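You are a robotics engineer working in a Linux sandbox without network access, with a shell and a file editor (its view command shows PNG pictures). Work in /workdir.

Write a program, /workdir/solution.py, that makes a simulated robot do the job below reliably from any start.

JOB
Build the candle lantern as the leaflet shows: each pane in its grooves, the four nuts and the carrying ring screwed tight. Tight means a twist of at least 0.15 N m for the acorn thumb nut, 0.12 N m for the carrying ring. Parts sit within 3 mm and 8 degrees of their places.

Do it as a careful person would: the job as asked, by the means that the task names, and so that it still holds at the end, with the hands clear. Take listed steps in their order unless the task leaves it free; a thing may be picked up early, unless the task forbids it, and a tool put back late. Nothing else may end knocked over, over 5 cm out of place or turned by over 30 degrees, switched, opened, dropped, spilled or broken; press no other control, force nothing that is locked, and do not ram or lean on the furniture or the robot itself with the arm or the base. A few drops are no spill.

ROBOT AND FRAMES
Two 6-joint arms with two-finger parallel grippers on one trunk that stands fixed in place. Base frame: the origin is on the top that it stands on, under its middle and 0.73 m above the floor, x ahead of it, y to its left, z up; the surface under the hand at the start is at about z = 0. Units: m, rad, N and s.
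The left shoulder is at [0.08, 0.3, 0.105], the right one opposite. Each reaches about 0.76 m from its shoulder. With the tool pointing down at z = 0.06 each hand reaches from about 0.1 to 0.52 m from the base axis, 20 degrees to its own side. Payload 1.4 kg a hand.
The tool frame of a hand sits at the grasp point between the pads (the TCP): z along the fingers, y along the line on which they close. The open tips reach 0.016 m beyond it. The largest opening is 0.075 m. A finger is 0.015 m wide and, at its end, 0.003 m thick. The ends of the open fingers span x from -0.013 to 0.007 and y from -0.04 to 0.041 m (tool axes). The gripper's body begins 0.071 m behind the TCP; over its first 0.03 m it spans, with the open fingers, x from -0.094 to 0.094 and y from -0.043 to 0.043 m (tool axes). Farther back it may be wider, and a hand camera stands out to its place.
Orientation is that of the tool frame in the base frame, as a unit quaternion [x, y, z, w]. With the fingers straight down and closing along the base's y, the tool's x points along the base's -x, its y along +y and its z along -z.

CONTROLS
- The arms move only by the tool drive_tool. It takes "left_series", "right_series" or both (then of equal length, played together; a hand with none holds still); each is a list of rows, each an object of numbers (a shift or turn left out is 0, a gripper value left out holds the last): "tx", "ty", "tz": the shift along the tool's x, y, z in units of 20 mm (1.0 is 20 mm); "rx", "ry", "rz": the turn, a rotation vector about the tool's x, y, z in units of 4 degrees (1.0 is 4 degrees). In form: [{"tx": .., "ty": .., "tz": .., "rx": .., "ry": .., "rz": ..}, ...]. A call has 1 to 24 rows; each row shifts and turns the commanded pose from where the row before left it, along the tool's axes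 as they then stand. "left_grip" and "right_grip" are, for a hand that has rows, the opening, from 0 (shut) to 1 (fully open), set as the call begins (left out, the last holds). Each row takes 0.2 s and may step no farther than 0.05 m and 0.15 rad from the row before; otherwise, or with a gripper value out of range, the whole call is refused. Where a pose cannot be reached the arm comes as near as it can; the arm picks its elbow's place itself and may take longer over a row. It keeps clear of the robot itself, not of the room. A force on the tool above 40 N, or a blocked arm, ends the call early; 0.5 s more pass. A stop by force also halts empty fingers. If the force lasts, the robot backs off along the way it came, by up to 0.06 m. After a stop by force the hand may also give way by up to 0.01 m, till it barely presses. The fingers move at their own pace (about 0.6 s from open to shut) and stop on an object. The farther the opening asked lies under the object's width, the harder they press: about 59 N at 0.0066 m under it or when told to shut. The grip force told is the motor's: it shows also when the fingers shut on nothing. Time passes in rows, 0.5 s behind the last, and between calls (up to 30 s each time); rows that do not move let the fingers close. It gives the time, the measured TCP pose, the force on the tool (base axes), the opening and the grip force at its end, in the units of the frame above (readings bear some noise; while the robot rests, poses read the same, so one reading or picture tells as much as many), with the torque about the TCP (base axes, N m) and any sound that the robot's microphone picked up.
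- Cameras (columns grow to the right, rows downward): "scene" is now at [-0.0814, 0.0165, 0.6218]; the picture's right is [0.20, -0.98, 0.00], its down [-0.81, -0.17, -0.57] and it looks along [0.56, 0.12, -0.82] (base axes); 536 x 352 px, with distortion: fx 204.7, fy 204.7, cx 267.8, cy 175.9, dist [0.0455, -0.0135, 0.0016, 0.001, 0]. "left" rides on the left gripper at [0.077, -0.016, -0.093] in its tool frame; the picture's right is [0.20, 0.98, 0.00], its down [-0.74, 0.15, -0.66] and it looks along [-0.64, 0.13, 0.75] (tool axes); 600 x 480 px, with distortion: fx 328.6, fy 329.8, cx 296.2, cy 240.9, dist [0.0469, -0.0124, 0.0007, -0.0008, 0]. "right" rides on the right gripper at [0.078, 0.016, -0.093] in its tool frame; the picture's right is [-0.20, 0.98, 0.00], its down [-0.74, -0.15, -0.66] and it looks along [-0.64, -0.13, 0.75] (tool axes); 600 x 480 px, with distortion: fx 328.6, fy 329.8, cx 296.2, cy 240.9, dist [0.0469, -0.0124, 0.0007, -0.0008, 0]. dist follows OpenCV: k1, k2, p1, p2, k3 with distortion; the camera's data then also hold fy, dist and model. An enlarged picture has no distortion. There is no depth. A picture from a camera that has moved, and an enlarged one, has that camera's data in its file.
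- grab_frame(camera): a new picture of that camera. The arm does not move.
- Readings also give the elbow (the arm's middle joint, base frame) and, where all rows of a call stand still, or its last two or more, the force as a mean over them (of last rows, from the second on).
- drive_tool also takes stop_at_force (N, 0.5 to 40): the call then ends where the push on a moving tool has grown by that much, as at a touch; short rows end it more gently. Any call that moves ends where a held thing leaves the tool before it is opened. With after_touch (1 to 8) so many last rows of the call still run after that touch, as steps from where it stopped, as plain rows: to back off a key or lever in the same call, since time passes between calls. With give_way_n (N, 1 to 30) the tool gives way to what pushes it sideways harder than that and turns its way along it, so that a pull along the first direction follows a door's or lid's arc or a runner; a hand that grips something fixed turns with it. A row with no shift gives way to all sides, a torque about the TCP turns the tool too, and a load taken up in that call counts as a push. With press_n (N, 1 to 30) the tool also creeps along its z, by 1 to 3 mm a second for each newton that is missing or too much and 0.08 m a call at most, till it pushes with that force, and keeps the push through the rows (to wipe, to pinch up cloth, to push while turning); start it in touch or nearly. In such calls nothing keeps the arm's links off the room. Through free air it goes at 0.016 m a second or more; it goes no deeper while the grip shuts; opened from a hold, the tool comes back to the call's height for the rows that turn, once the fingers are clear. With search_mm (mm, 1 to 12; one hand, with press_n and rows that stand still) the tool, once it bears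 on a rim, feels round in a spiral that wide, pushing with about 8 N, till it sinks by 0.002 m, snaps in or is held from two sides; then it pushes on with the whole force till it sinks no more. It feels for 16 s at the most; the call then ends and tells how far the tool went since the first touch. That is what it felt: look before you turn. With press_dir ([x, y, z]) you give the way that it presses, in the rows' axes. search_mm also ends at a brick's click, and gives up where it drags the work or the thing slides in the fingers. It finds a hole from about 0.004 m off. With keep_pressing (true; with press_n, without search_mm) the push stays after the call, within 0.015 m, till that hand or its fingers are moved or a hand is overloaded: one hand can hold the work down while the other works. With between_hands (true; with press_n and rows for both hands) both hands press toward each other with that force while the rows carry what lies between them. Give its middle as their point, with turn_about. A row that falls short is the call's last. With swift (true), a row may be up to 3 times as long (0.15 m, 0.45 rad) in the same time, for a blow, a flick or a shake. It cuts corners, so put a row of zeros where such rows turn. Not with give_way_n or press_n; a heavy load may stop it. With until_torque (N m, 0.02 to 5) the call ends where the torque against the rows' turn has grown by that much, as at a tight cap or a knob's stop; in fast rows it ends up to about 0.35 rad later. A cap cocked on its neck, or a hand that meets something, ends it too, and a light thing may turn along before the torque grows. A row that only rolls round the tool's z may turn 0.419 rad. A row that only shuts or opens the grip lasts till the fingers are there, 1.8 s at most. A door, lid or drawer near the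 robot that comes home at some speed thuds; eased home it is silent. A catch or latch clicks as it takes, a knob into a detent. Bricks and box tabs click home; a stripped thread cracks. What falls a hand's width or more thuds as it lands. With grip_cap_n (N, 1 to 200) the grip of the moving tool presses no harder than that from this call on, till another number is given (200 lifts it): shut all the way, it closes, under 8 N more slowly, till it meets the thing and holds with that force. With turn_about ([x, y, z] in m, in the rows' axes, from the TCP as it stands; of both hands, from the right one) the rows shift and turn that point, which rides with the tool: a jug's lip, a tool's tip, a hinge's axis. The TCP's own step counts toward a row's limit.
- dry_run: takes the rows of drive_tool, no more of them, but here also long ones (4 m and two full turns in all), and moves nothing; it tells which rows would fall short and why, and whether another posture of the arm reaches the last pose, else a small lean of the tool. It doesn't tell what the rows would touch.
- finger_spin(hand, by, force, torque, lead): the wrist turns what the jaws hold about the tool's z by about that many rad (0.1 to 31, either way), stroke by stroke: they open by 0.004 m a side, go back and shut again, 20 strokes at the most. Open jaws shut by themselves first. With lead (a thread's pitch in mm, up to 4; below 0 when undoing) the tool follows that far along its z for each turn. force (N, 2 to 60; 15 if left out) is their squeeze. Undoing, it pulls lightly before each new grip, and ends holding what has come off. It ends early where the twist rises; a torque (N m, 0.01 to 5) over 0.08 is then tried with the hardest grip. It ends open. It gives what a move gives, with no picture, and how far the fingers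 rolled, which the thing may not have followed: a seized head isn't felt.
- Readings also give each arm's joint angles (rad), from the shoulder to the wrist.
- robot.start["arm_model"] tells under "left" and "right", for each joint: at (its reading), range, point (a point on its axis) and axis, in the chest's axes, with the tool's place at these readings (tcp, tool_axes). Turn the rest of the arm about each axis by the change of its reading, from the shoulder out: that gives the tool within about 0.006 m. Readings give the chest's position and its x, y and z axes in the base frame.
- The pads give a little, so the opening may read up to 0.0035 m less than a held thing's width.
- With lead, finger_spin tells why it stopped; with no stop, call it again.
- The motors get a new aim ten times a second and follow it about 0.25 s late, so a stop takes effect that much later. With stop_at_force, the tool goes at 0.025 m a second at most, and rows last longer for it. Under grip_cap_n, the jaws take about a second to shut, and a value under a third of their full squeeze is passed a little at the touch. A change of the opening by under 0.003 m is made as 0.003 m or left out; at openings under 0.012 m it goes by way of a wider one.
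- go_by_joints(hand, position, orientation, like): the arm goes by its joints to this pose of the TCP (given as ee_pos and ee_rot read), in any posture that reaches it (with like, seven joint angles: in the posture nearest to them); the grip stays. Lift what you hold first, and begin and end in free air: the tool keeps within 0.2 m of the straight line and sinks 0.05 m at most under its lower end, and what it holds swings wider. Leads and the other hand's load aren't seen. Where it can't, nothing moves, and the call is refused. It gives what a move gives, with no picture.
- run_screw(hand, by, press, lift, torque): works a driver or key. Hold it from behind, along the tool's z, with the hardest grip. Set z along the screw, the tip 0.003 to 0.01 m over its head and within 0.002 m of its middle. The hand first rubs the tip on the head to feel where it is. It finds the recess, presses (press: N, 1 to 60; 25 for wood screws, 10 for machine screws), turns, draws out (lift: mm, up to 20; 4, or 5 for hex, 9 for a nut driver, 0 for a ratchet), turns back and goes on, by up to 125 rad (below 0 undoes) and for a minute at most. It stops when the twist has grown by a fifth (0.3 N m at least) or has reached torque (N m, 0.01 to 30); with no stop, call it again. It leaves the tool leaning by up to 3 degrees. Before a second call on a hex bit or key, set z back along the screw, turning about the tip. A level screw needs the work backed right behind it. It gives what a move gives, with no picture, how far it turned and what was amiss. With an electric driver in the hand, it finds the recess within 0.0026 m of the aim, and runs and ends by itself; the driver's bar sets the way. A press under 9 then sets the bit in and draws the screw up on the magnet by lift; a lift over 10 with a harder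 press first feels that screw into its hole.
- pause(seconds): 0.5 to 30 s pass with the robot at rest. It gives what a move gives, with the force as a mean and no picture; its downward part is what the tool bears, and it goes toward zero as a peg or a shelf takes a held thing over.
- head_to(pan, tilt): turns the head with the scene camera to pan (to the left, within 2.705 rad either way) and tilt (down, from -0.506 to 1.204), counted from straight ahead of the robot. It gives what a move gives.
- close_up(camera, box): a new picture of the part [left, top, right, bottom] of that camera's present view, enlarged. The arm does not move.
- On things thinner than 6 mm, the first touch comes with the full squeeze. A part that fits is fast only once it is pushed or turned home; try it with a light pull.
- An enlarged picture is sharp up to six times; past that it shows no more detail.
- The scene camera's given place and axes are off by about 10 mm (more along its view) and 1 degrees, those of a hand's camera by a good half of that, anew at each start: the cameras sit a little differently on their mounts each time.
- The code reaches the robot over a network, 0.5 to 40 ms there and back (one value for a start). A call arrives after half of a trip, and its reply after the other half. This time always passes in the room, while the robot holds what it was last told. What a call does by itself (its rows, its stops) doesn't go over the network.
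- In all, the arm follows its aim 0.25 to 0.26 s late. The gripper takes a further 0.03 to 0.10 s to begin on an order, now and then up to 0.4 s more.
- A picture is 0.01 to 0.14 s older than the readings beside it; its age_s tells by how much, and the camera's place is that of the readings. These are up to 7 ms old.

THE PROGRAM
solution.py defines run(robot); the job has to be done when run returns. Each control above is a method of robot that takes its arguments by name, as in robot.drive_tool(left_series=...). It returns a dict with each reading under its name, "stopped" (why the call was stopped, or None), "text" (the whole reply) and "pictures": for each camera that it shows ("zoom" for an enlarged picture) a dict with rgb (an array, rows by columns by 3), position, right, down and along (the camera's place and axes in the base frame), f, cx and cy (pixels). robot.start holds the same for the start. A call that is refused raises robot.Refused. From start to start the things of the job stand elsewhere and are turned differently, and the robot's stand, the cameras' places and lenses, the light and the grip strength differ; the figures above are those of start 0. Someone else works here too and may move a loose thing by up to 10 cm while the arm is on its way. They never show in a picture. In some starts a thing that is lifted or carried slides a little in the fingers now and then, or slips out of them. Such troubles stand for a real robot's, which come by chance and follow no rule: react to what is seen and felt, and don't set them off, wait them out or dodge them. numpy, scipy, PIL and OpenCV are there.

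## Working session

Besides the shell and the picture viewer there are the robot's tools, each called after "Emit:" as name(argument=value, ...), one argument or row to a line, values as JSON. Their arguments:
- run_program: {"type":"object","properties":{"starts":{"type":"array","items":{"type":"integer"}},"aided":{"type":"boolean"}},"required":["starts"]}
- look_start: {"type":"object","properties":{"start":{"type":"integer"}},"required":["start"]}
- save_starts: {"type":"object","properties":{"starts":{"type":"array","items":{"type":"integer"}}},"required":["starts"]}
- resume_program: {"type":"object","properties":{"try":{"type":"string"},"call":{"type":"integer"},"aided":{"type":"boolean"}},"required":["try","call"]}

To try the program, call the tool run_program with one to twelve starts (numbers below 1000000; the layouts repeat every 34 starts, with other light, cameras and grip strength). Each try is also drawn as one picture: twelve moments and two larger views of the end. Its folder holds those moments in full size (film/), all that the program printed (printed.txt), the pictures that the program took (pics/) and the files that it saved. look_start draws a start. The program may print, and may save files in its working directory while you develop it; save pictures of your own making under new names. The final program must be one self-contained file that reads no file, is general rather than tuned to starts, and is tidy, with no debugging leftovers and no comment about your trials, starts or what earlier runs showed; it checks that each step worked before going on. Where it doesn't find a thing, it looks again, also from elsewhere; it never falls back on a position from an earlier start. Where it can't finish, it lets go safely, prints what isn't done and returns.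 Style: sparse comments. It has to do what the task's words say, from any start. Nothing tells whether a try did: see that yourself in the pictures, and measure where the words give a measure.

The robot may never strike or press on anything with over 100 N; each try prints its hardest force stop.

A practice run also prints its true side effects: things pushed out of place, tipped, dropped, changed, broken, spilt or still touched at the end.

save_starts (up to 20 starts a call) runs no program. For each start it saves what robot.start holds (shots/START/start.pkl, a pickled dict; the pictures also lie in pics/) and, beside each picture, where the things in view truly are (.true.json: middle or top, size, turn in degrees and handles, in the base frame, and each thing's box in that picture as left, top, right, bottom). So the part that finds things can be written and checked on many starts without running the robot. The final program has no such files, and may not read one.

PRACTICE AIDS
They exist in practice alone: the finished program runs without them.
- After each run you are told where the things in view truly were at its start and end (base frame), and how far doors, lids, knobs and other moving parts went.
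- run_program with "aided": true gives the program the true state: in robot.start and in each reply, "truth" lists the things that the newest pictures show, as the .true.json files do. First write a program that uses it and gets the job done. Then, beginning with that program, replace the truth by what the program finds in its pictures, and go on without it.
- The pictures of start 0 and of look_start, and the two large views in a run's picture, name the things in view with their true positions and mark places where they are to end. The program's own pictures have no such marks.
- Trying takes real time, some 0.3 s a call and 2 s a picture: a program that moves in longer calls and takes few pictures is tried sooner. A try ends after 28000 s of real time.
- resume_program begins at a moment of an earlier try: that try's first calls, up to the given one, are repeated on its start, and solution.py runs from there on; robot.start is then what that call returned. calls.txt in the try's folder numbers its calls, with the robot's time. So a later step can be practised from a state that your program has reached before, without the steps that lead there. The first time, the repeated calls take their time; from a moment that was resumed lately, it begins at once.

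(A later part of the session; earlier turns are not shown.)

```bash
cd /workdir; cat src/50_detect.py src/65_scout.py src/80_job.py
```

```text
# ----------------------------------------------------------- finding things

def toppled(name, *angles):
    turns = turn(X, np.array(angles) * DEG)
    return shift(z=-apply(turns, SHAPES[name].corners)[..., Z].min(1)) @ turns


WORKSPACE = np.array(list(itertools.product((-0.1, 0.72), (-0.66, 0.66), (0, 0.1))))
STILL = np.eye(4)[None]
ROUND = turn(Z, degrees(0, 345, 15))
FOUR_WAYS = ROUND[::6]
TWO_WAYS = ROUND[::12]
COUNTS = {"roof": 1, "pane": 4, "post": 4, "socket": 1, "candle": 1, "ring": 1, "nut": 4}
# How each thing stands on the table, in all the turns that change its look, and how small parts lie after a fall.
RESTS = {"base": turn(Z, degrees(0, 85, 5)), "roof": turn(Z, degrees(0, 85, 5)), "rack": turn(Z, degrees(0, 355, 5)),
         "post": turn(Z, degrees(-90, 85, 5)) @ shift(-POST_LENGTH / 2, 0, POST_HALF) @ turn(Y, PI / 2) @ turn(Z, PI),
         "socket": STILL, "candle": STILL, "nut": STILL, "ring": ROUND[:12]}
TOPPLED = {"socket": toppled("socket", 50.5), "candle": toppled("candle", 90),
           "nut": toppled("nut", 90, 121), "ring": toppled("ring", 100.5), "pane": toppled("pane", 90, 70)}
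# Colour is sought near the top of a candle, as its side may be in the shade, and off the middle of a pane, which may glare.
ANCHORS = {SHAPES["candle"]: 1.9, SHAPES["pane"]: 1.7}
# How a pane comes to rest over its slot: straight, cocked, or leaning on a neighbour.
FALLEN = np.r_[STILL, shift(z=0.012) @ turn(Y, degrees(-16, 16, 32)), shift(z=0.021) @ turn(X, degrees(-24, 24, 48))]
IN_SLOT = spread(0.7, 0.4, 0.1, 2.5, 0.2, 0.3)


def table_grid(step):
    return np.column_stack(grid(*(np.arange(WORKSPACE[0, k], WORKSPACE[-1, k], step) for k in (X, Y)), [0.0]))


def quadratic(u, v):
    return np.stack([1 + 0 * u, u, v, u * u, u * v, v * v], -1)


def freedom(part, mm, deg):
    """The twists by which the pose of a resting part may be off."""
    if part.name == "pane":
        return spread(mm, mm, 0.1, 2.5, 0.1, deg) if part.parent else spread(mm, mm, mm, deg, deg, deg)
    return np.kron(np.eye(2), part.pose[:3, :3].T) * spread(mm, mm, 0.1, 0.1, 0.1, deg)


def centre(part):
    return apply(part.pose, part.shape.core)


def is_toppled(part):
    return part.name in TOPPLED and part.parent is None and lean_of(part.T) > 0.5


def empty_slots(rack, panes):
    slots = rack.pose @ np.array(SLOTS)
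    return slots[[all(norm(centre(f) - apply(T, f.shape.core)) > 0.02 for f in panes) for T in slots]]


class Finder:
    """Looks for parts in one view by their colour and outline."""

    def __init__(self, view, known):
        self.view, self.known = view, list(known)
        logs = np.log(cv2.GaussianBlur(view.rgb.astype(np.float32), (0, 0), 0.8) + 10)
        floor = self.in_sight(table_grid(0.01))
        if len(floor) < 20:
            raise Trouble("the table is out of sight")
        uv = view.project(floor)
        seen, terms = view.sample(uv[None], logs)[0], quadratic(*(uv / view.size - 0.5).T)
        off = seen - np.median(seen, 0)
        for tolerance in (0.2, 0.12, 0.1):
            weighted = terms.T / (1 + np.sum(off ** 2, 1) / tolerance ** 2) ** 2
            surface = np.linalg.solve(weighted @ terms + np.diag([0, 1, 1, 3, 3, 3]), weighted @ seen)
            off = seen - terms @ surface
        table = quadratic(*np.meshgrid(*[np.linspace(-0.5, 0.5, 40)] * 2)) @ surface
        r, g, b = np.moveaxis(logs - cv2.resize(table.astype(np.float32), view.size), 2, 0)
        light, red, yellow = (r + g + b) / 3, r - g, g - b
        self.maps = {DARK: ramp(-light, 0, 0.35) * ramp(-yellow, 0.02, 0.11),
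                     COPPER: ramp(red, 0.12, 0.26) * ramp(red - yellow, -0.08, 0.04),
                     BRASS: ramp(yellow, 0.08, 0.24) * ramp(yellow - red, -0.05, 0.07),
                     WAX: ramp(light - 2 * red, 0.1, 0.3) * ramp(-red, -0.02, 0.03)}
        self.maps[AMBER] = self.maps[BRASS]

    @property
    def eye(self):
        return self.view.frame.pose[:3, 3]

    def shows(self, points, image=None):
        """Which points are in plain view, and bright in the image if one is given."""
        local = apply(inv(self.view.frame.pose), points)
        uv = self.view.pixel(local)
        keep = (local[:, 2] > 0.04) & self.view.inside(uv)
        if image is not None:
            keep[keep] = image[tuple(np.rint(uv[keep]).astype(int).T[::-1])] > 0.35
        points, solids = points[keep], Solids(self.known, self.known, None)
        first = [solids.cast(self.eye, part)[0] for part in np.array_split(points, len(points) // 1500 + 1)]
        keep[keep] = np.concatenate(first) > norm(points - self.eye)
        return keep

    def in_sight(self, points, image=None):
        return points[self.shows(points, image)]

    def guesses(self, shape, rests, count):
        """The poses at which the picture best shows the shape's material inside its outline and none outside."""
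        stuff = shape.stuff[0]
        anchor = shape.core * ANCHORS.get(shape, 1)
        image, size = self.maps[stuff], norm(np.ptp(shape.corners, axis=0))
        step = np.clip(size / 40, 0.0015, 0.004)
        seeds = self.in_sight(table_grid(step) + [0, 0, apply(rests[0], anchor)[2]], cv2.blur(image, (5, 5)))
        cells = np.unique(np.floor(seeds / 0.06), axis=0, return_inverse=True)[1].ravel()
        found = []
        for cell in np.unique(cells):
            points = seeds[cells == cell]
            if len(points) < 6:
                continue
            middle, uv = points.mean(0), np.rint(self.view.project(points)).astype(np.int32)
            for rest in rests:
                body = Frame("guess", shift(*middle - apply(rest, anchor)) @ rest, shape=shape)
                bands = self.bands(body, max(step, 0.0018)) - self.view.project(middle)
                index = np.clip(uv[:, None, None] + np.rint(bands).astype(np.int32), 0, self.view.size - 1)
                score = image[index[..., 1], index[..., 0]].mean(2) @ [1, -1]
                found.append((score.max(), shift(*points[score.argmax()] - middle) @ body.T))
        best = []
        for score, T in sorted(found, key=lambda item: -item[0]):
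            if score > 0.3 and len(best) < count and all(norm(apply(T, anchor) - apply(B, anchor)) > 0.018 for _, B in best):
                best.append((score, T))
        return best

    def bands(self, body, width):
        rows, _, faint = visible_outline(body, self.eye, Solids([body], clear=None))
        rows = rows[(rows[:, 9] == body.shape.stuff[0]) & ~faint]
        if body.shape.stuff[0] == WAX:
            height = apply(body.T, rows[:, :3])[:, 2]
            rows = rows[height > 0.45 * height.max()]
        rows = rows[np.linspace(0, len(rows) - 1, 50).astype(int)]
        points, R = apply(body.T, rows[:, :3]), body.T[:3, :3]
        across = unit(np.cross(rows[:, 3:6] @ R.T, points - self.eye))
        across *= width * np.sign(np.sum(across * (rows[:, 6:9] @ R.T), 1))[:, None]
        return self.view.project(np.array([points - across, points + across]))

    def confirm(self, parts, free):
        fit = Fit([self.view], [parts], free, self.known, [1])
        return fit.quality(*parts)

    def is_new(self, part):
        """Whether the part lies apart from all known things."""
        return all(norm(centre(f) - centre(part)) > 0.018 and f.shape.distance(apply(inv(f.pose), centre(part))) > 0.003
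                   for f in self.known)

    def adopt(self, parts, count):
        """Makes the first parts known that are new, so many at most."""
        first = len(self.known)
        for part in parts:
            if len(self.known) < first + count and self.is_new(part):
                self.known.append(part)
        return self.known[first:]

    def on_table(self, name, count, fallen):
        """Rated sightings of a kind of part on the table."""
        shape = SHAPES[name]
        upright = [(False, RESTS[name])] if name in RESTS else []
        for k, rests in upright + [(True, ROUND @ T) for T in TOPPLED.get(name, ()) if fallen or not upright]:
            for (score, T), flip in itertools.product(self.guesses(shape, rests, count + 3), TWO_WAYS if k else STILL):
                middle = shift(*apply(T, shape.core))
                part = Frame(name, middle @ flip @ inv(middle) @ T, shape=shape)
                quality = self.confirm([part], {part: freedom(part, 3, 10 if k else 4)})
                log("guess", name, k, score, quality, centre(part)[:2], yaw_of(part.T) / DEG)
                if quality > (0.6 if k else 0.5) and score + quality > 1.15:
                    yield 0.5 * score + quality - 0.03 * k, part

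    def in_rack(self):
        """Rated sightings of panes that have fallen back into the rack, one for each slot at most."""
        for rack in [f for f in self.known if f.name == "rack"]:
            for slot in empty_slots(rack, [f for f in self.known if f.name == "pane"]):
                panes = [Frame("pane", slot @ T, shape=SHAPES["pane"]) for T in FALLEN]
                qualities = [self.confirm([pane], {pane: spread(5, 2, 2, 3, 2.5, 1.5)}) for pane in panes]
                log("guess", "pane", np.array(qualities), mmdeg(to_twist(inv(slot) @ panes[np.argmax(qualities)].T)))
                if max(qualities) > 0.5:
                    yield max(qualities), panes[np.argmax(qualities)]

    def find(self, name, count, fallen=False):
        """Up to count parts of this kind, besides the known things."""
        rated = list(self.in_rack() if name == "pane" else ())
        if sum(rating > 0.75 for rating, _ in rated) < count:
            rated += [(rating - 0.4 * (name == "pane"), part) for rating, part in self.on_table(name, count, fallen)]
        return self.adopt([part for _, part in sorted(rated, key=lambda item: -item[0])], count)

    def find_rack(self, slots, earlier):
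        """The rack, by the panes that stand in these slots, and those panes."""
        loaded = Shape()
        for T in slots:
            loaded.solid(apply(T, SHAPES["pane"].corners), AMBER, cloud=False)
        loaded.solid(SHAPES["rack"].corners, WOOD, False, False)
        best, found = 0, []
        for score, T in [(0.45, f.T) for f in earlier] + (self.guesses(loaded, RESTS["rack"], 3) if slots else []):
            rack = Frame("rack", T, shape=SHAPES["rack"])
            panes = [Frame("pane", slot, rack, SHAPES["pane"]) for slot in slots]
            fit = Fit([self.view], [[rack] + panes], {rack: freedom(rack, 4, 3), **{pane: IN_SLOT for pane in panes}}, self.known, [1])
            quality = fit.quality(rack, *panes)
            log("rack seen", score, quality, rack.T[:2, 3], np.array([fit.quality(f) for f in [rack] + panes]))
            if score + quality > 1 and quality > best:
                best, found = quality, [rack] + panes
        self.known += found
        return found

    def find_wall(self):
        """A pose just in front of the brick wall, with its x pointing into it."""
        points = self.in_sight(np.column_stack(grid(np.arange(0, 1.2, 0.015), np.arange(-1, 1, 0.015), [0.0])))
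        brick, paper = (self.view.sample(self.view.project(points)[None], self.maps[stuff])[0] for stuff in (COPPER, WAX))
        yaws, distances = degrees(-80, 80, 2), np.arange(0.3, 1.3, 0.01)
        scores = [((points @ turn(Z, yaw)[:3, X])[:, None] > distances).T @ (brick - 0.3 * (1 - paper)) for yaw in yaws]
        i, j = np.unravel_index(np.argmax(scores), np.shape(scores))
        return turn(Z, yaws[i]) @ shift(distances[j] - 0.07)

    def find_leaflet(self, wall):
        """A slab that rises from the near edge of the big white sheet in front of the wall."""
        white = cv2.morphologyEx(np.uint8(self.maps[WAX] > 0.5), cv2.MORPH_CLOSE, np.ones((5, 5)))
        patches = cv2.connectedComponents(cv2.morphologyEx(white, cv2.MORPH_OPEN, np.ones((9, 9))))[1]
        points = np.column_stack(grid(np.arange(-0.36, 0, 0.004), np.arange(-0.9, 0.9, 0.004), [0.0]))
        points = points[self.shows(apply(wall, points), patches)]
        patch = patches[tuple(np.rint(self.view.project(apply(wall, points))).astype(int).T[::-1])]
        points = points[patch == np.bincount(patch, minlength=1).argmax()]
        edge = apply(wall, points[np.unique(points[:, Y], return_index=True)[1]])
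        if len(edge) < 25:
            return []
        a, b = edge[:-20], edge[20:]
        on_line = abs(np.einsum("kij,kj->ki", edge - a[:, None], unit(np.cross(b - a, [0, 0, 1])))) < 0.007
        a, *_, b = edge[on_line[on_line.sum(1).argmax()]]
        half = norm(b - a) / 2 + 0.015
        corners = [(x + 0.15 * z, y, z) for x in (0, 0.1) for y in (-half, half) for z in (0, 0.3)]
        pose = flat(*(a + b)[:2] / 2, np.arctan2(a[X] - b[X], b[Y] - a[Y]))
        return [Frame("leaflet", pose, shape=Shape().solid(corners, PAPER, outline=False))]
# ------------------------------------------------------------- close looks

class Scout(Bench):
    """Looks at parts, and for them, with the hand cameras."""

    def watch(self, observer, point, across, dip=0.2):
        """Brings the free hand's camera to where it best sees a shift of the point across its view."""
        holder = self.other(observer)
        swept = [cloud_of(holder.bodies[:3] + holder.links[2:]) - [0, 0, h] for h in (-0.025, 0.05, 0.1, 0.15)]
        points = np.vstack([self.obstacles(observer)] + swept)
        for distances, roll, stray, count in (((0.15, 0.32), 0.9, 0, 200), ((0.15, 0.42), PI, 0.65, 1200)):
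            q = self.vantages(observer, point, distances, roll, stray)
            eyes = (observer.frames(q)[-1] @ observer.camera.frame.T)[:, :3, 3]
            rays = unit(point - eyes)
            rating = (-abs(rays @ across) - abs(rays[:, 2] + dip) - 1.5 * norm(point - eyes)
                      - 0.15 * norm((q - observer.q) * LEVERS))
            best = np.argsort(-rating)[:count]
            best = best[observer.clearance(q[best], points) > 0.02][:40]
            if len(best) >= 5:
                break
        solids = Solids([f for f in self.bodies() if f not in observer.bodies])
        marks = point + [(0, 0, h) for h in (-0.04, -0.025, -0.01, 0.01, 0.03)]
        for k in best:
            rating[k] += 2 * np.mean(solids.cast(eyes[k], marks)[0] > norm(marks - eyes[k]) - 0.025)
        if len(best):
            self.travel(observer, q[best[rating[best].argmax()]])
        return len(best) > 0

    def peer(self, point, across=np.zeros(3)):
        """Brings the camera of the nearer hand over a point."""
        arm = self.left if point[Y] > 0 else self.right
        if norm(self.other(arm).hand.pose[:3, 3] - point) < 0.25:
            self.park(self.other(arm))
        self.watch(arm, point, across, 0.7)
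        return arm

    def examine(self, part):
        """Finds out how a part lies, if it may have toppled."""
        if part.name not in self.lost or part.name not in (*TOPPLED, "pane") or part.parent is not None:
            return
        arm = self.peer(centre(part), part.pose[:3, Z] * (part.name != "pane") * [1, 1, 0])
        view = arm.camera.look(around(cloud_of([part]), 0.035))
        log("examine", part.name, dump=(view, self.bodies(), part))
        with contextlib.suppress(Trouble):
            for found in Finder(view, [f for f in self.bodies() if f is not part]).find(part.name, 1, True):
                part.T = found.T
        if part.name == "candle" and is_toppled(part):
            ends = part.T @ either_end(CANDLE_HEIGHT)
            wicks = apply(ends, [(0, 0, CANDLE_HEIGHT + h) for h in (0.003, 0.004, 0.005, 0.006)])
            shades = [view.sample(view.project(around(wick, 0.001))[None])[..., 0].min() for wick in wicks]
            part.T = ends[np.argmin(shades)]
            log("wick", shades)
        log("examined", part.name, centre(part), lean_of(part.T) / DEG)

    def search(self, name):
        """Looks all over the table for a part that the scene camera does not show, first where it may be hidden."""
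        spots = table_grid(0.02) + [0, 0, 0.012]
        spots = spots[(abs(spots[:, X] - 0.32) < 0.26) & (abs(spots[:, Y]) < 0.55)]
        spots = spots[np.min([f.shape.distance(apply(inv(f.pose), spots)) for f in self.bodies()], 0) > 0.008]
        last = self.lost.get(name, self.base).pose[:3, 3]
        costs = norm((spots - last)[:, :2]) * np.where(Finder(self.head.take(), self.bodies()).shows(spots), 3, 1)
        for _ in range(10):
            spot = spots[costs.argmin()]
            finder = Finder(self.peer(spot).camera.take(), self.bodies())
            found = finder.find(name, 1, True)
            log("search", name, spot, [centre(f) for f in found], dump=(finder.view, self.bodies(), None))
            if found:
                self.things += found
                return found
            costs += norm(spots - spot) < np.where(finder.shows(spots), 0.12, 0.04)
        raise Trouble(f"no {name} is to be seen")
# ------------------------------------------------------------------ the job

class Builder(Arranger):
    def __init__(self, robot):
        super().__init__(robot)
        self.tight = []

    @property
    def troubles(self):
        return Trouble, ValueError, self.robot.Refused

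    def held(self):
        return [arm.load for arm in self.arms if arm.load]

    def find_grooves(self, post):
        """Looks at two faces of a lying post and turns its frame so that the grooves lie on +x and +y."""
        view = self.locate(self.peer(centre(post), post.pose[:3, Z]), post, 4)
        eye = unit(apply(inv(post.pose), view.frame.pose[:3, 3]) - post.shape.core)
        across, along = np.meshgrid(np.linspace(-0.008, 0.008, 33), np.linspace(0.02, 0.105, 30))
        face = np.stack([POST_HALF + 0 * across, across, along], -1)
        grooved = np.zeros(4)
        for k, T in enumerate(FOUR_WAYS):
            if T[:3, X] @ eye > 0.3:
                shade = np.log(np.median(view.sample(view.project(apply(post.pose @ T, face)))[..., 0], 0))
                steps = abs(shade[3:] - shade[:-3])
                grooved[k] = np.clip(np.log(steps[7:-7].max() / 0.25), -1, 1)
                log("groove", k, T[:3, X] @ eye, T[:3, X] @ post.pose[2, :3], steps[7:-7].max(), np.r_[steps[:5], steps[-5:]].max())
        if np.count_nonzero(grooved) < 2:
            raise Trouble("the grooves of a post cannot be seen")
        post.T = post.T @ FOUR_WAYS[np.argmax(grooved + np.roll(grooved, -1) - np.roll(grooved, -2) - np.roll(grooved, -3))]
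        post.shape = SHAPES["grooved post"]
        log("grooves", grooved)

    def next_part(self, name):
        parts = self.held() or self.loose(name) or self.search(name)
        part = max(parts, key=lambda part: best_ease(self.beginnings(part)) + (part.parent is None)
                   + 0.3 * self.rng.random() * bool(self.shunned))
        if part.shape is SHAPES["post"]:
            self.find_grooves(part)
        return part

    def build_in(self, name):
        part, step = self.next_part(name), STEPS[name]
        arm, seat = self.fetch(part, self.open_seats(name), step.top, step.turns)
        self.watching = False
        deep = step.top - step.entry > 0.05
        if name == "pane":
            seat = self.enter_grooves(arm, seat, step.entry, step.limit)
        else:
            if deep:
                self.line_up(arm, above(seat, step.top), 2, 0.001, 0.004)
            self.enter(arm, seat, step.entry, step.limit, step.depths)
        if name in TURNING:
            self.start_thread(arm, seat)
        else:
            self.put_home(arm, seat)
        if deep:
            self.rise(arm, step.top - HOVER)

    def lift_clear(self):
        """Raises each hand that is at work on the table or in the lantern."""
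        for arm in self.arms:
            if arm.squeeze > 2 and not arm.load:
                arm.grip(arm.gap + 0.01)
            points = cloud_of(arm.fingers + [arm.load] * bool(arm.load))
            lowest = points[:, Z].min()
            room = min([lowest] + [cdist(points, cloud_of([f])).min() for f in self.things if f not in self.held()])
            if room < 0.018 and lowest < ROD_TOP + 0.02:
                self.rise(arm, ROD_TOP + 0.02 - lowest, 0.25)

    def check_seat(self, part):
        """Looks whether a lost part sits in a seat, if it was in one or has dropped from over one."""
        dropped = part.parent is not self.base
        if dropped:
            part.put(above(part.pose, -cloud_of([part])[:, Z].min()))
            seats = self.open_seats(part.name)
            off = to_twist(inv(self.base.pose @ seats) @ part.pose)
            k = norm(off * (1, 1, 0, 0.02, 0.02, 0.02)).argmin()
            if norm(off[k, :2]) > 0.02:
                return
            part.parent, part.T = self.base, seats[k]
        self.peer(apply(part.pose, part.shape.corners.max(0) * [0, 0, 1]))
        with contextlib.suppress(Lost):
            if not self.sits(part, part.T) and dropped:
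                self.lost.pop(part.name).attach(None)

    def recover(self, trouble, afresh):
        """Gets the hands clear and looks at everything anew; to begin afresh, it first sets down what it holds."""
        self.lift_clear()
        if isinstance(trouble, Lost) and any(trouble.part in self.loose(name) + self.slack(name) for name in STEPS):
            self.check_seat(trouble.part)
        for arm in [arm for arm in self.arms if arm.load]:
            self.regain(arm)
        for part in self.held() * afresh:
            self.relocate(part)
            self.lost[part.name] = part
        self.survey()

    def persist(self, action, *arguments):
        """Tries an action several times, in varied ways and with a new look at everything after each trouble."""
        last, self.goal, self.shunned = None, None, []
        for attempt in range(8):
            try:
                if last:
                    self.recover(last, attempt % 3 == 0)
                action(*arguments)
                log("done", action.__name__, done=self)
                return
            except self.troubles as trouble:
                log("TROUBLE", trouble, trouble=trouble)
                last = trouble
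                self.shunned += [self.goal] * (self.goal is not None)
                if isinstance(trouble, Lost):
                    self.lost[trouble.part.name] = trouble.part
        raise last

    def slack(self, name):
        return [f for f in self.seated(name) if name in TURNING and f not in self.tight]

    def left_to_do(self, name):
        return COUNTS[name] - len(self.seated(name)) + len(self.slack(name))

    def advance(self, name):
        """Builds in one more part of this kind, or tightens one."""
        if self.slack(name):
            part = self.slack(name)[0]
            self.tighten(part)
            self.tight.append(part)
        elif self.left_to_do(name):
            self.build_in(name)

    def prepare(self):
        self.clear_the_view()
        self.persist(self.calibrate)

    def build(self):
        if not self.seated("socket"):
            self.persist(self.place_base, 0.5)
        for name in STEPS:
            if name == "post" and not self.seated(name):
                self.persist(self.place_base, 0.3)
                self.persist(self.make_room, self.base.T[None])
            if name == "pane" and self.loose("rack"):
                self.persist(self.place_rack, self.loose("rack")[0].T)
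            while self.left_to_do(name):
                self.persist(self.advance, name)
        for arm in self.arms:
            self.persist(self.park, arm)

    def put_away(self, arm):
        if arm.load and not self.relocate(arm.load):
            self.lay_down(arm)

    def give_up(self, trouble):
        """Sets down what the hands hold, takes them away and tells what is not done."""
        for arm, action in itertools.product(self.arms, (self.put_away, self.park)):
            with contextlib.suppress(*self.troubles):
                self.lift_clear()
                action(arm)
        left = [f"{self.left_to_do(name)} x {name}" for name in STEPS if self.left_to_do(name)]
        print(f"Stopped: {trouble}. Not done:", ", ".join(left) or "taking the hands away")


def run(robot):
    builder = Builder(robot)
    try:
        builder.prepare()
        builder.build()
    except builder.troubles as trouble:
        builder.give_up(trouble)
```

```bash
cd /workdir; cat src/60_bench.py; cat src/78_site.py
```

```text
# ------------------------------------------------------------ moving about

PARKED = np.array([2.2, 0.3, 1.2, 0.9, 0, 0])
WAITING = np.array([0.2, -0.1, 1.3, 1.3, 0, 0])
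FOLDED = np.array([0, -0.4, 1.3, 1.35, 0, 0])
NUDGES = np.array([(0.02, 0, 0.02), (-0.01, 0.017, 0.02), (-0.01, -0.017, 0.02)])
LEVERS = np.array([0.5, 0.5, 0.45, 0.28, 0.2, 0.12])
VARIETY = np.array([1.5, 1.3, 1, 1, 1.2, 0.7])


def above(T, height):
    return shift(z=height) @ T


def cloud_of(frames):
    return np.vstack([apply(f.pose, f.shape.cloud) for f in frames])


def sampled(corners, step=0.012):
    """Joint angles along a path with these corners."""
    length = np.r_[0, np.cumsum(norm(np.diff(corners, axis=0) * LEVERS) + 1e-9)]
    at = np.union1d(np.arange(0, length[-1], step), length)
    return np.column_stack([np.interp(at, length, column) for column in np.transpose(corners)])


def free_share(starts, targets, free):
    """The share of each straight joint path that is free, from its start on."""
    counts = (norm((targets - starts) * LEVERS) / 0.012).astype(int) + 1
    reached = counts.copy()
    for stride in (5, 1):
        path = np.repeat(np.arange(len(counts)), reached // stride)
        step = np.concatenate([np.arange(stride - 1, count, stride) for count in reached])
        if len(path):
            blocked = ~free(starts[path] + (targets - starts)[path] * ((step + 1) / counts[path])[:, None])
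            np.minimum.at(reached, path[blocked], step[blocked])
    return reached / counts


def connect(ends, free, rng):
    """The corners of a free joint path, found by growing a tree of paths from either end."""
    trees = [[[end]] for end in ends]
    for _ in range(40):
        fresh, tree = trees[0][-25:], trees[1]
        goals, tips = (np.array([path[-1] for path in paths]) for paths in (fresh, tree))
        apart = cdist(goals * LEVERS, tips * LEVERS)
        some = np.argsort(apart.min(1))[:10]
        nearest = apart[some].argmin(1)
        for i, j, share in zip(some, nearest, free_share(goals[some], tips[nearest], free)):
            if share == 1:
                corners = np.array(fresh[i] + tree[j][::-1])
                return corners if np.all(corners[0] == ends[0]) else corners[::-1]
        upward = rng.uniform(0.05, 0.8, (30, 1)) * rng.normal((0, -0.4, -0.4, 0, 0, 0), 1, (30, 6))
        targets = rng.choice(np.r_[tips, ends], 30) + upward
        nearest = cdist(targets * LEVERS, tips * LEVERS).argmin(1)
        for j, target, share in zip(nearest, targets, free_share(tips[nearest], targets, free)):
            if share > 0:
                tree.append(tree[j] + [tips[j] + 0.85 * share * (target - tips[j])])
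        trees.reverse()
    return None


def shortened(corners, free):
    """The shortest free path over points of this one."""
    if len(corners) == 2:
        return corners
    points = sampled(corners, norm(np.diff(corners, axis=0) * LEVERS).sum() / 9)
    i, j = np.triu_indices(len(points), 2)
    lengths = np.triu(cdist(points * LEVERS, points * LEVERS) + 0.03, 1)
    lengths[i, j] *= free_share(points[i], points[j], free) == 1
    before, path = dijkstra(lengths, indices=0, return_predecessors=True)[1], [len(points) - 1]
    while path[0]:
        path.insert(0, before[path[0]])
    return points[path]


class Bench:
    """The robot and what it knows of the things around it."""

    def __init__(self, robot):
        self.robot = robot
        self.left, self.right = self.arms = Arm(robot, "left", 1), Arm(robot, "right", -1)
        self.head = Camera(robot, "scene", Frame("scene camera"))
        self.mast = Frame("mast", shape=MAST)
        self.base, self.things = None, []
        self.lost = {}
        self.watching = False
        self.goal, self.shunned = None, []
        self.rng = np.random.default_rng(1)

    def other(self, arm):
        return self.right if arm is self.left else self.left

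    def bodies(self):
        return self.things + [self.mast] + [b for arm in self.arms for b in arm.bodies + [arm.pedestal]]

    def obstacles(self, arm, ignore=(), with_other=True):
        other = self.other(arm)
        frames = [f for f in self.things if f not in ignore and f is not arm.load] + [self.mast]
        return np.r_[cloud_of(frames + (other.bodies if with_other else [])), apply(other.pedestal.pose, FENCE.cloud)]

    def route(self, arm, goal, gap):
        """A joint path that gains room and height as it leaves its ends."""
        points = self.obstacles(arm)
        load = arm.load and (arm.load.shape, inv(arm.hand.pose) @ arm.load.pose)
        ends = np.array([arm.q, goal])
        room, heights = np.minimum(arm.clearance(ends, points, gap, load), FAR), chain(arm.side, ends)[-1][:, 2, 3]

        def free(q):
            away = cdist(q * LEVERS, ends * LEVERS)
            good = slack(arm.side, q) > min(0.03, slack(arm.side, ends).min() - 0.001)
            good &= chain(arm.side, q)[-1][:, 2, 3] > np.minimum((heights + 0.2 * away).min(1), 0.12) - 0.01
            needed = np.minimum((room - 0.3 * abs(room) + 0.12 * away).min(1), 0.019) - 0.001
            if good.any():
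                good[good] = arm.clearance(q[good], points, gap, load) > needed[good]
            return good

        corners = connect(ends, free, self.rng)
        return None if corners is None else sampled(shortened(corners, free))

    def travel(self, arm, goal, gap=None, right_of_way=True):
        """Goes to these joint angles on a path that keeps clear of everything."""
        if norm((goal - arm.q) * LEVERS) < 0.002 and gap is None:
            return
        arm.fix = np.eye(4)
        arm.update(arm.q)
        width = max(arm.gap, gap or 0)
        path, other = self.route(arm, goal, width), self.other(arm)
        if path is None and right_of_way and not self.is_parked(other):
            self.travel(other, self.parking(other), right_of_way=False)
            path = self.route(arm, goal, width)
        if path is None:
            raise Trouble(f"the {arm.name} arm finds no free way")
        arm.lag = np.zeros(6)
        if arm.play(path[1:], 0.7 if arm.load else 1.0, gap=gap):
            raise Trouble(f"the {arm.name} arm falls short")

    @staticmethod
    def parking(arm):
        return (WAITING if arm.load else PARKED) * [arm.side, 1, 1, 1, 1, 1]

    def is_parked(self, arm):
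        return abs(arm.q - self.parking(arm)).max() < 0.1

    def park(self, arm):
        if not self.is_parked(arm):
            self.travel(arm, self.parking(arm))

    def aim_head(self, pan):
        self.robot.head_to(pan=pan, tilt=1.05)
        view = self.head.take()
        self.head.frame.T = view.told
        return view

    def clear_the_view(self):
        """Leaves the start pose upward and swings round folded, before anything is known of the room."""
        for arm in self.arms:
            t = np.linspace(0, 1, 21)[1:]
            place = flat(*arm.hand.pose[:2, 3], arm.q[0], arm.hand.pose[2, 3])
            tilt = turn(Y, -30 * DEG * np.clip(1.15 * t - 0.15, 0, 1))
            rising = arm.joints(above(place, (0.24 - place[2, 3]) * t) @ tilt @ inv(place) @ arm.hand.pose)
            folded = [np.r_[q[0], FOLDED[1:]] for q in (rising[-1], self.parking(arm))]
            arm.play(np.r_[rising, sampled([rising[-1], *folded, self.parking(arm)])])
            self.park(arm)
        view = self.aim_head(0.0)
        self.left.wall = self.right.wall = Finder(view, self.bodies()).find_wall()

    def panorama(self, whole, focal=600):
        """The table as the scene camera sees it, joined from enlarged parts of its whole view."""
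        uv = np.clip(whole.project(WORKSPACE), 0, whole.size)
        low, high, tile = uv.min(0), uv.max(0), whole.size * whole.f[0] / focal * 1.1
        counts = np.ceil((high - low - 6) / (tile - 6)).astype(int)
        first = np.floor((low - whole.centre) / whole.f * focal)
        size = np.ceil((high - low) / whole.f * focal).astype(int)
        rgb = np.zeros((size[1], size[0], 3), np.uint8)
        for corner in np.column_stack(grid(*map(np.linspace, low, high - tile, counts))):
            view = self.head.take(np.r_[corner, corner + tile])
            scale = focal / view.f[0]
            matrix = np.c_[scale * np.eye(2), -scale * view.centre - first]
            (u0, v0), (u1, v1) = corner.astype(int), (corner + tile).astype(int)
            gain = np.median(whole.rgb[v0:v1, u0:u1], (0, 1)) / np.median(view.rgb, (0, 1))
            evened = np.clip(view.rgb * gain, 0, 255).astype(np.uint8)
            covered = cv2.warpAffine(np.full(evened.shape[:2], 255, np.uint8), matrix, size) == 255
            rgb[covered] = cv2.warpAffine(evened, matrix, size)[covered]
        axes = dict(zip(("right", "down", "along", "position"), view.told[:3].T))
        return View(dict(rgb=rgb, f=focal, cx=-first[0], cy=-first[1], **axes), self.head.frame)

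    def vantages(self, arm, point, distances, roll, stray=0):
        """Joint angles at which the hand camera sees the point past the fingertips, straying so far from their middle."""
        offset, count = point - SHOULDER[arm.side][:3, 3], 60000 if stray else 8000
        heading = np.arctan2(offset[1], offset[0]) + self.rng.uniform(-1, 1, count) * max(roll, 1.5)
        poses = tool(heading, self.rng.uniform(-0.2, 1.7, count)) @ turn(Z, self.rng.uniform(-roll, roll, count))
        camera = poses @ arm.camera.frame.T
        rays = unit([0, -0.33, 1] + stray * self.rng.uniform(-1, 1, (count, 3)) * [1, 0.3, 0])
        poses[:, :3, 3] = point - (camera[:, :3, :3] @ rays[..., None])[..., 0] * self.rng.uniform(*distances, (count, 1))
        poses[:, :3, 3] -= camera[:, :3, 3]
        q = arm.joints(poses)
        return q[slack(arm.side, q) > 0.08]

    def sight(self, calibration, arm, target, doubt):
        """Fits a picture of the target, taken with the arm's camera or else the scene's, and adds it to the calibration."""
        view = (arm.camera if arm else self.head).look(apply(target.pose, target.shape.corners))
        free = {arm.hand: doubt * spread(3, 3, 3, 0.8, 0.8, 0.8)} if arm else {self.head.frame: HEAD_ERRORS}
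        fit = Fit([view], [[target]], free, self.bodies())
        good = fit.quality(target) > 0.55
        log("sight", arm and arm.name, target.name, fit.quality(target), fit.x, fit=fit, keep=not good)
        if good:
            calibration.add(arm, target, fit.information(view, target))
        fit.undo()
        if calibration.sightings:
            self.misses = calibration.solve()
        return good

    def tour(self, arm, targets, count):
        """Very different postures from which the arm sees each of the targets, the most common one first."""
        points, stops = np.vstack([self.obstacles(arm) + d for d in NUDGES]), []
        for target, wanted in ((targets[-1], count // 3), (targets[0], count), (targets[-1], count)):
            q = self.vantages(arm, apply(target.pose, [0, 0, 0.04]), (0.23, 0.36), 1.5)
            hands = arm.frames(q)[-1]
            eyes = (hands @ arm.camera.frame.T)[:, :3, 3]
            q = q[(eyes[:, 2] > 0.12) & (hands[:, 2, 3] > 0.08) & (hands[:, 0, 3] < 0.5) & (q[:, 1] > -0.6)][:1500]
            q = q[arm.clearance(q, points) > 0.022]
            while len(q) and len(stops) < wanted:
                apart = norm((q[:, None] - ([stop[0] for stop in stops] or np.median(q, 0))) * VARIETY).min(1)
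                if stops and apart.max() < 0.5:
                    break
                stops.append((q[apart.argmax() if stops else apart.argmin()], target))
        return stops

    def stays(self, target):
        """Whether the scene camera still shows the target in its place."""
        view, before = self.head.look(apply(target.pose, target.shape.corners)), target.T
        fit = Fit([view], [[target]], {target: freedom(target, 3, 2)}, self.bodies())
        moved = norm((target.T - before)[:3, 3])
        log("stays", target.name, fit.quality(target), moved * 1000)
        fit.undo()
        return fit.quality(target) > 0.5 and moved < 0.005

    def calibrate(self):
        for arm in self.arms:
            arm.correct(np.zeros(len(ARM_ERRORS)))
        self.survey()
        targets = [self.base] + self.loose("roof")
        calibration = Calibration(self.arms, self.head, targets)
        watched = [target for target in targets if self.sight(calibration, None, target, 1)]
        for arm in self.arms:
            fit = Fit([arm.camera.whole], [arm.fingers], {arm.camera.frame: ARM_ERRORS[18:] * 1.3})
            if fit.quality(*arm.fingers) > 0.6:
                calibration.add_mount(arm, fit.information(arm.camera.whole, *arm.fingers))
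            else:
                fit.undo()
            stops, seen = self.tour(arm, targets, 9), 0
            while stops:
                q, target = stops.pop(np.argmin([norm((q - arm.q) * LEVERS) for q, _ in stops]) if seen else 0)
                self.travel(arm, q)
                seen += self.sight(calibration, arm, target, (4, 2.5, 2, 1.5)[min(seen, 3)])
            self.park(arm)
            if seen < 5 or not all(map(self.stays, watched)):
                raise Trouble(f"the {arm.name} camera does not find the base and the roof in their places")
        self.survey()

    def loose(self, name):
        return [f for f in self.things if f.name == name and (f.parent is None or f.parent.name == "rack")]

    def seated(self, name):
        return [f for f in self.things if f.name == name and f.parent is self.base]

    def survey(self):
        """Finds the base and everything that is neither built in nor held. What is not seen stays as last seen."""
        for arm in self.arms:
            self.park(arm)
        slots = [SLOTS[np.argmin([norm((slot - f.T)[:3, 3]) for slot in SLOTS])] for f in self.loose("pane") if f.parent]
        racks, leaflets = self.loose("rack"), self.loose("leaflet")
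        earlier = [f for f in self.things if f in self.loose(f.name)]
        things = [f for f in self.things if f not in earlier]
        whole, known = self.head.take(), [f for f in self.bodies() if f not in earlier and f.parent is not self.base]
        leaflets = Finder(whole, known).find_leaflet(self.left.wall) or leaflets
        finder = Finder(self.panorama(whole), known + leaflets)
        things += leaflets + [self.find_base(finder)]
        things += finder.find_rack(slots if racks else SLOTS, racks) or finder.adopt(racks, 1)
        for name, count in COUNTS.items():
            missing = count - sum(f.name == name for f in things)
            if missing > 0:
                found = finder.find(name, missing, name in self.lost)
                unseen = [f for f in earlier if f.name == name and f is not self.lost.get(name)]
                unseen.sort(key=lambda f: finder.shows(centre(f)[None])[0])
                things += found + finder.adopt(unseen, missing - len(found))
        self.things = things
        log("survey", {name: len(self.loose(name)) for name in COUNTS})

    def discover_base(self, finder):
        """Finds the base while the place of the scene camera is still in doubt."""
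        rated = []
        for _, T in finder.guesses(SHAPES["base"], RESTS["base"], 3):
            base = Frame("base", T, shape=SHAPES["base"])
            fit = Fit([finder.view], [[base]], {self.head.frame: HEAD_ERRORS, base: freedom(base, 4, 3)}, finder.known)
            rated.append((fit.quality(base), fit, base))
            fit.undo()
        quality, fit, base = max(rated, key=lambda item: item[0], default=(0, None, None))
        log("discover", [item[0] for item in rated])
        if quality < 0.55:
            self.aim_head(self.rng.uniform(-0.25, 0.25))
            raise Trouble("the lantern base is nowhere to be seen")
        fit.move(fit.x)
        finder.known.append(base)
        return base

    def find_base(self, finder):
        if self.base is None:
            self.base = self.discover_base(finder)
            return self.base
        base, before = self.base, self.base.T
        lantern = [base] + [f for f in self.things if f.parent is base]
        for wide in (False, True):
            places = [before]
            if wide:
                places = list(before @ turn(Z, degrees(-40, 40, 10)))
                places += [T @ quarter for _, T in finder.guesses(base.shape, RESTS["base"], 2) for quarter in FOUR_WAYS]
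            rated = []
            for base.T in places:
                quality = finder.confirm(lantern, {base: freedom(base, 3 + 3 * wide, 2 + 2 * wide)})
                rated.append((quality - 0.03 * abs(wrap(yaw_of(base.T) - yaw_of(before))), base.T))
            quality, base.T = max(rated, key=lambda item: item[0])
            log("base", wide, quality, mmdeg(to_twist(inv(before) @ base.T)))
            if quality > (0.5 if wide else 0.65):
                finder.known += lantern
                return base
        base.T = before
        raise Trouble("the lantern is nowhere to be seen")
# ------------------------------------------------------ the lantern's place

class Step:
    """A step of the leaflet: its seats, each in all its equal turns, and how its parts get there."""

    def __init__(self, seats, height, guide_top, limit, turns=STILL):
        self.seats, self.limit, self.turns = above(seats, height), limit, turns
        self.entry, self.top = guide_top - height, max(ROD_TOP, guide_top) + 0.014 - height
        depth = min(0.013, self.entry + 0.002 if len(turns) > 1 else self.entry - 0.002)
        self.depths = np.linspace(depth, 0.004, int(depth / 0.004))[::-1]


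STEPS = {"socket": Step(ROUND[None], FLOOR, PEG_TOP, 0.0004),
         "candle": Step(ROUND[None], FLOOR + CUP_FLOOR, FLOOR + CUP_TOP, 0.0004),
         "post": Step(CORNERS[:, None], FLOOR, ROD_TOP, 0.0003),
         "pane": Step(SIDES[:, None] @ TWO_WAYS, FLOOR, EAVES, 0.0003),
         "roof": Step(FOUR_WAYS[None], EAVES, ROD_TOP, 0.0003),
         "nut": Step(CORNERS[:, None] @ ROUND, SEAT_HEIGHT["nut"] + THREADS["nut"], ROD_TOP, 0.0003, FIRST_TURN),
         "ring": Step(ROUND[None], SEAT_HEIGHT["ring"] + THREADS["ring"], EAVES + STUD_TOP, 0.0003, FIRST_TURN)}
WALLS = plain((-66, 66, -66, 66, 0, 150), (-25, 25, -25, 25, 150, 205))
ROD_GRIPS = (ROUND[:, None] @ pinch([70, 110], degrees(35, 60, 5), 5)).reshape(-1, 4, 4)
ROD_GAP = 0.028
DRAG_RADIUS = 0.074
RACK_SHIFT, RACK_TURN = 0.04, 24 * DEG


@functools.cache
def hardest_tasks():
    """For each seat on the lantern's rim, the tool's ways to it that keep clear of the lantern, in the base's frame."""
    built, tasks = [Frame("base", shape=SHAPES["base"])], []
    for name, step in STEPS.items():
        parts = [Frame(name, T, shape=SHAPES[name]) for T in step.seats[:, 0]]
        if len(parts) == 4:
            ways, points = tool_ways(name, step.seats[0], step.top, step.turns), cloud_of(built + parts[1:])
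            ways = ways[HOLDS[name].allows(ways)]
            tools = ways.reshape(-1, 4, 4)
            room = [shape.nearest(T, points) - margin for side in (1, -1)
                    for T, shape, margin in gripper(side, tools, HOLDS[name].gap, 0.008)]
            ways = ways[np.min(room, 0).reshape(len(ways), -1).min(1) > 0.006]
            tasks += list(FOUR_WAYS[:, None, None] @ ways[::len(ways) // 100 + 1, [0, ways.shape[1] // 2, -1]])
        built += parts
    return tasks


def dragged(pose, rods, pulls, steps=10):
    """The poses that the base goes through when rods (given in its frame) are pulled straight."""
    poses = [np.tile(pose, (len(rods), 1, 1))]
    for _ in range(steps):
        lever = (poses[-1][:, :3, :3] @ rods[:, :3, 3:])[..., 0]
        spin = np.cross(lever, pulls / steps) / (DRAG_RADIUS ** 2 + 2 * ROD_AT ** 2)
        x, y, _ = (poses[-1][:, :3, 3] + pulls / steps - np.cross(spin, lever)).T
        poses.append(flat(x, y, yaw_of(poses[-1]) + spin[:, Z]))
    return np.stack(poses, 1)


def is_movable(thing):
    return thing.name in HOLDS and thing.name != "pane"


class Arranger(Screwer):
    """Slides the base to where the arms reach all round it, and clears the table next to it."""

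    def open_seats(self, name):
        taken = [f.T[:3, 3] for f in self.seated(name)]
        return np.concatenate([T for T in STEPS[name].seats if all(norm(T[0, :2, 3] - p[:2]) > 0.02 for p in taken)])

    def site_rating(self, poses, least=0):
        """The ease of the hardest step with the base at any of these poses, as long as that is above the least."""
        for pose, ways in itertools.product(poses, hardest_tasks()):
            if max(comfort(side, joints_for(side, pose @ ways)).max() for side in (1, -1)) < least:
                return 0
        rating = 1
        for pose, ways in itertools.product(poses, hardest_tasks()):
            rating = min(rating, max(self.ease(arm, pose @ ways, 0.03, self.things).max() for arm in self.arms))
            if rating < least:
                return 0
        return rating

    def in_the_way(self, body, way):
        things = [f for f in self.things if not f.under(body)]
        rooms = [body.shape.nearest(way, cloud_of([f])) for f in things]
        return [f for f, room in zip(things, rooms) if room.min() < min(0.008, room[0] - 0.002)]

    def rod_grip(self, way, rod):
        """The ease, the arm and the grip for dragging the base along this way."""
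        grips, plans = rod @ ROD_GRIPS, []
        for arm in self.arms:
            ease = self.ease(arm, backed(way[0] @ grips[:, None], np.array([0, HOVER / 2, HOVER])), ROD_GAP, ())
            some = np.flatnonzero(ease > 0.3)
            ways = backed(way[[5, -1, -1]] @ grips[some, None], np.array([0, 0, HOVER]))
            ease[some] = np.minimum(ease[some], self.ease(arm, ways, ROD_GAP, [self.base]))
            k = np.argmax(np.minimum(ease, 0.8) - 3 * grips[:, 2, 3] + 0.05 * ease)
            plans.append((ease[k], arm, grips[k]))
        return max(plans, key=lambda plan: plan[0])

    def plan_drag(self):
        """The cheapest drag to a good place: the base's way, the things in it, the arm and its grip."""
        count = 2500
        rods = self.rng.choice(CORNERS, count)
        ways = dragged(self.base.T, rods, self.rng.normal(size=(count, 3)) * self.rng.uniform(0.01, 0.13, (count, 1)) * [1, 1, 0])
        x, y = ways[:, -1, :2, 3].T
        lengths = norm((ways[:, -1] - ways[:, 0])[:, :2, 3]) + 0.05 * abs(wrap(yaw_of(ways[:, -1]) - yaw_of(ways[:, 0])))
        best, plan = 0.5, None
        for k in np.argsort(lengths):
            if abs(x[k] - 0.265) > 0.075 or abs(y[k]) > 0.12 or lengths[k] > best:
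                continue
            blockers = self.in_the_way(self.base, ways[k])
            cost = lengths[k] + sum(0.06 if is_movable(f) else 1 for f in blockers)
            least = max(0.55, 0.75 - (best - cost) / 0.4)
            rating = cost < best and self.site_rating(ways[k, -1] @ turn(Z, degrees(-5, 5, 5)), least)
            if rating:
                ease, arm, grip = self.rod_grip(ways[k], rods[k])
                if ease > 0.4:
                    best, plan = cost + 0.4 * max(0, 0.75 - rating) - 0.005, (ways[k], blockers, arm, grip)
        return plan or self.plan_detour(rods, ways)

    def plan_detour(self, rods, ways):
        """A drag past what cannot be moved, toward the middle of the table."""
        before, after = (norm((ways[:, k, :2, 3] - (0.28, 0)) * (1, 0.5)) for k in (0, -1))
        for k in np.argsort(after)[:np.sum(after < before - 0.03)]:
            blockers = self.in_the_way(self.base, ways[k])
            if all(map(is_movable, blockers)):
                ease, arm, grip = self.rod_grip(ways[k], rods[k])
                if ease > 0.4:
                    return ways[k], blockers, arm, grip
        return None

    def drag(self, arm, way, grip):
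        base = self.base
        if self.approach(arm, base, grip, ROD_GAP, backed):
            arm.grip(0, 30)
            if 0.002 < arm.gap < 0.008:
                arm.follow(base.T @ inv(way[0]) @ way @ grip, 0.15, stop_at_force=30)
                log("dragged", arm.force, mmdeg(to_twist(inv(way[-1] @ grip) @ arm.hand.pose)))
                base.T = way[norm((way @ grip - arm.hand.pose)[:, :3, 3]).argmin()]
                arm.glide(arm.hand.pose)
            arm.grip(ROD_GAP)
        arm.glide(backed(arm.commanded, HOVER))

    def make_room(self, way, blockers=()):
        """Moves away the parts that are in the base's way or would be hard to reach once the walls are up."""
        walls = Frame("walls", way[-1], shape=WALLS)
        for part in [f for name in ("post", "roof", "nut", "ring", "socket", "candle") for f in self.loose(name)]:
            later = 0
            if part not in blockers:
                things = self.things
                self.things = [f for f in things if f is not self.base] + [walls]
                later = best_ease(self.beginnings(part))
                self.things = things
            log("room", part.name, later)
            if later < 0.85:
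                self.relocate(part, np.clip(1.3 * later, 0.2, 0.95), taken=apply(way[::5], WALLS.cloud[::3]).reshape(-1, 3))

    def place_base(self, least):
        for attempt in range(4):
            log("site", self.site_rating([self.base.T]), self.base.T[:2, 3], yaw_of(self.base.T) / DEG)
            plan = not self.site_rating([self.base.T], least * (1 - 0.16 * attempt)) and self.plan_drag()
            if not plan:
                break
            way, blockers, arm, grip = plan
            log("drag", way[-1, :2, 3], yaw_of(way[-1]) / DEG, [f.name for f in blockers], arm.name, grip[2, 3])
            self.make_room(way, blockers)
            self.drag(arm, way, grip)
            self.survey()

    def pane_eases(self, rack, pose):
        """How easily each pane could be taken, with the rack at this pose."""
        before, rack.T = rack.T, pose
        eases = {f: best_ease(self.beginnings(f)) for f in self.loose("pane") if f.parent is rack}
        rack.T = before
        return eases

    def place_rack(self, home):
        """Draws the rack a little nearer by a pane, and turns it, where some panes are out of reach."""
        for _ in range(3):
            rack = self.loose("rack")[0]
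            eases = self.pane_eases(rack, rack.T)
            if min(eases.values(), default=1) > 0.2 or max(eases.values()) < 0.2:
                return
            toward = unit((SHOULDER[1 if home[Y, 3] > 0 else -1] - home)[:3, 3] * (1, 1, 0))
            goal = max(shift(*RACK_SHIFT * toward) @ home @ turn(Z, np.array([RACK_TURN, -RACK_TURN])),
                       key=lambda pose: sum(np.minimum(list(self.pane_eases(rack, pose).values()), 0.4)))
            way, pane = between(rack.T, goal, np.linspace(0, 1, 11)), max(eases, key=eases.get)
            for part in [f for f in self.in_the_way(rack, way) if f in self.loose(f.name) and f.name in HOLDS]:
                self.relocate(part, taken=apply(goal, rack.shape.cloud))
            choice, hold = max(self.beginnings(pane), key=lambda choice: choice.ease.max()), HOLDS["pane"]
            arm, slot, moves = choice.arm, pane.T, way @ inv(rack.T)
            good = slack(arm.side, arm.joints(moves @ (choice.poses @ hold.grips)[:, None])) > 0.03
            steps = np.cumprod(good, 1).sum(1) * (choice.ease > 0.2)
            self.seize(choice, np.argmax(steps + choice.ease), pane)
            log("rack", choice.ease.max(), steps.max())
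            arm.grip(0, hold.force)
            arm.follow(moves[:steps.max()] @ arm.commanded, 0.1)
            arm.glide(arm.hand.pose)
            self.let_go(arm)
            rack.T, pane.parent, pane.T = way[steps.max() - 1], rack, slot
            self.rise(arm, HOVER)
            self.survey()
```

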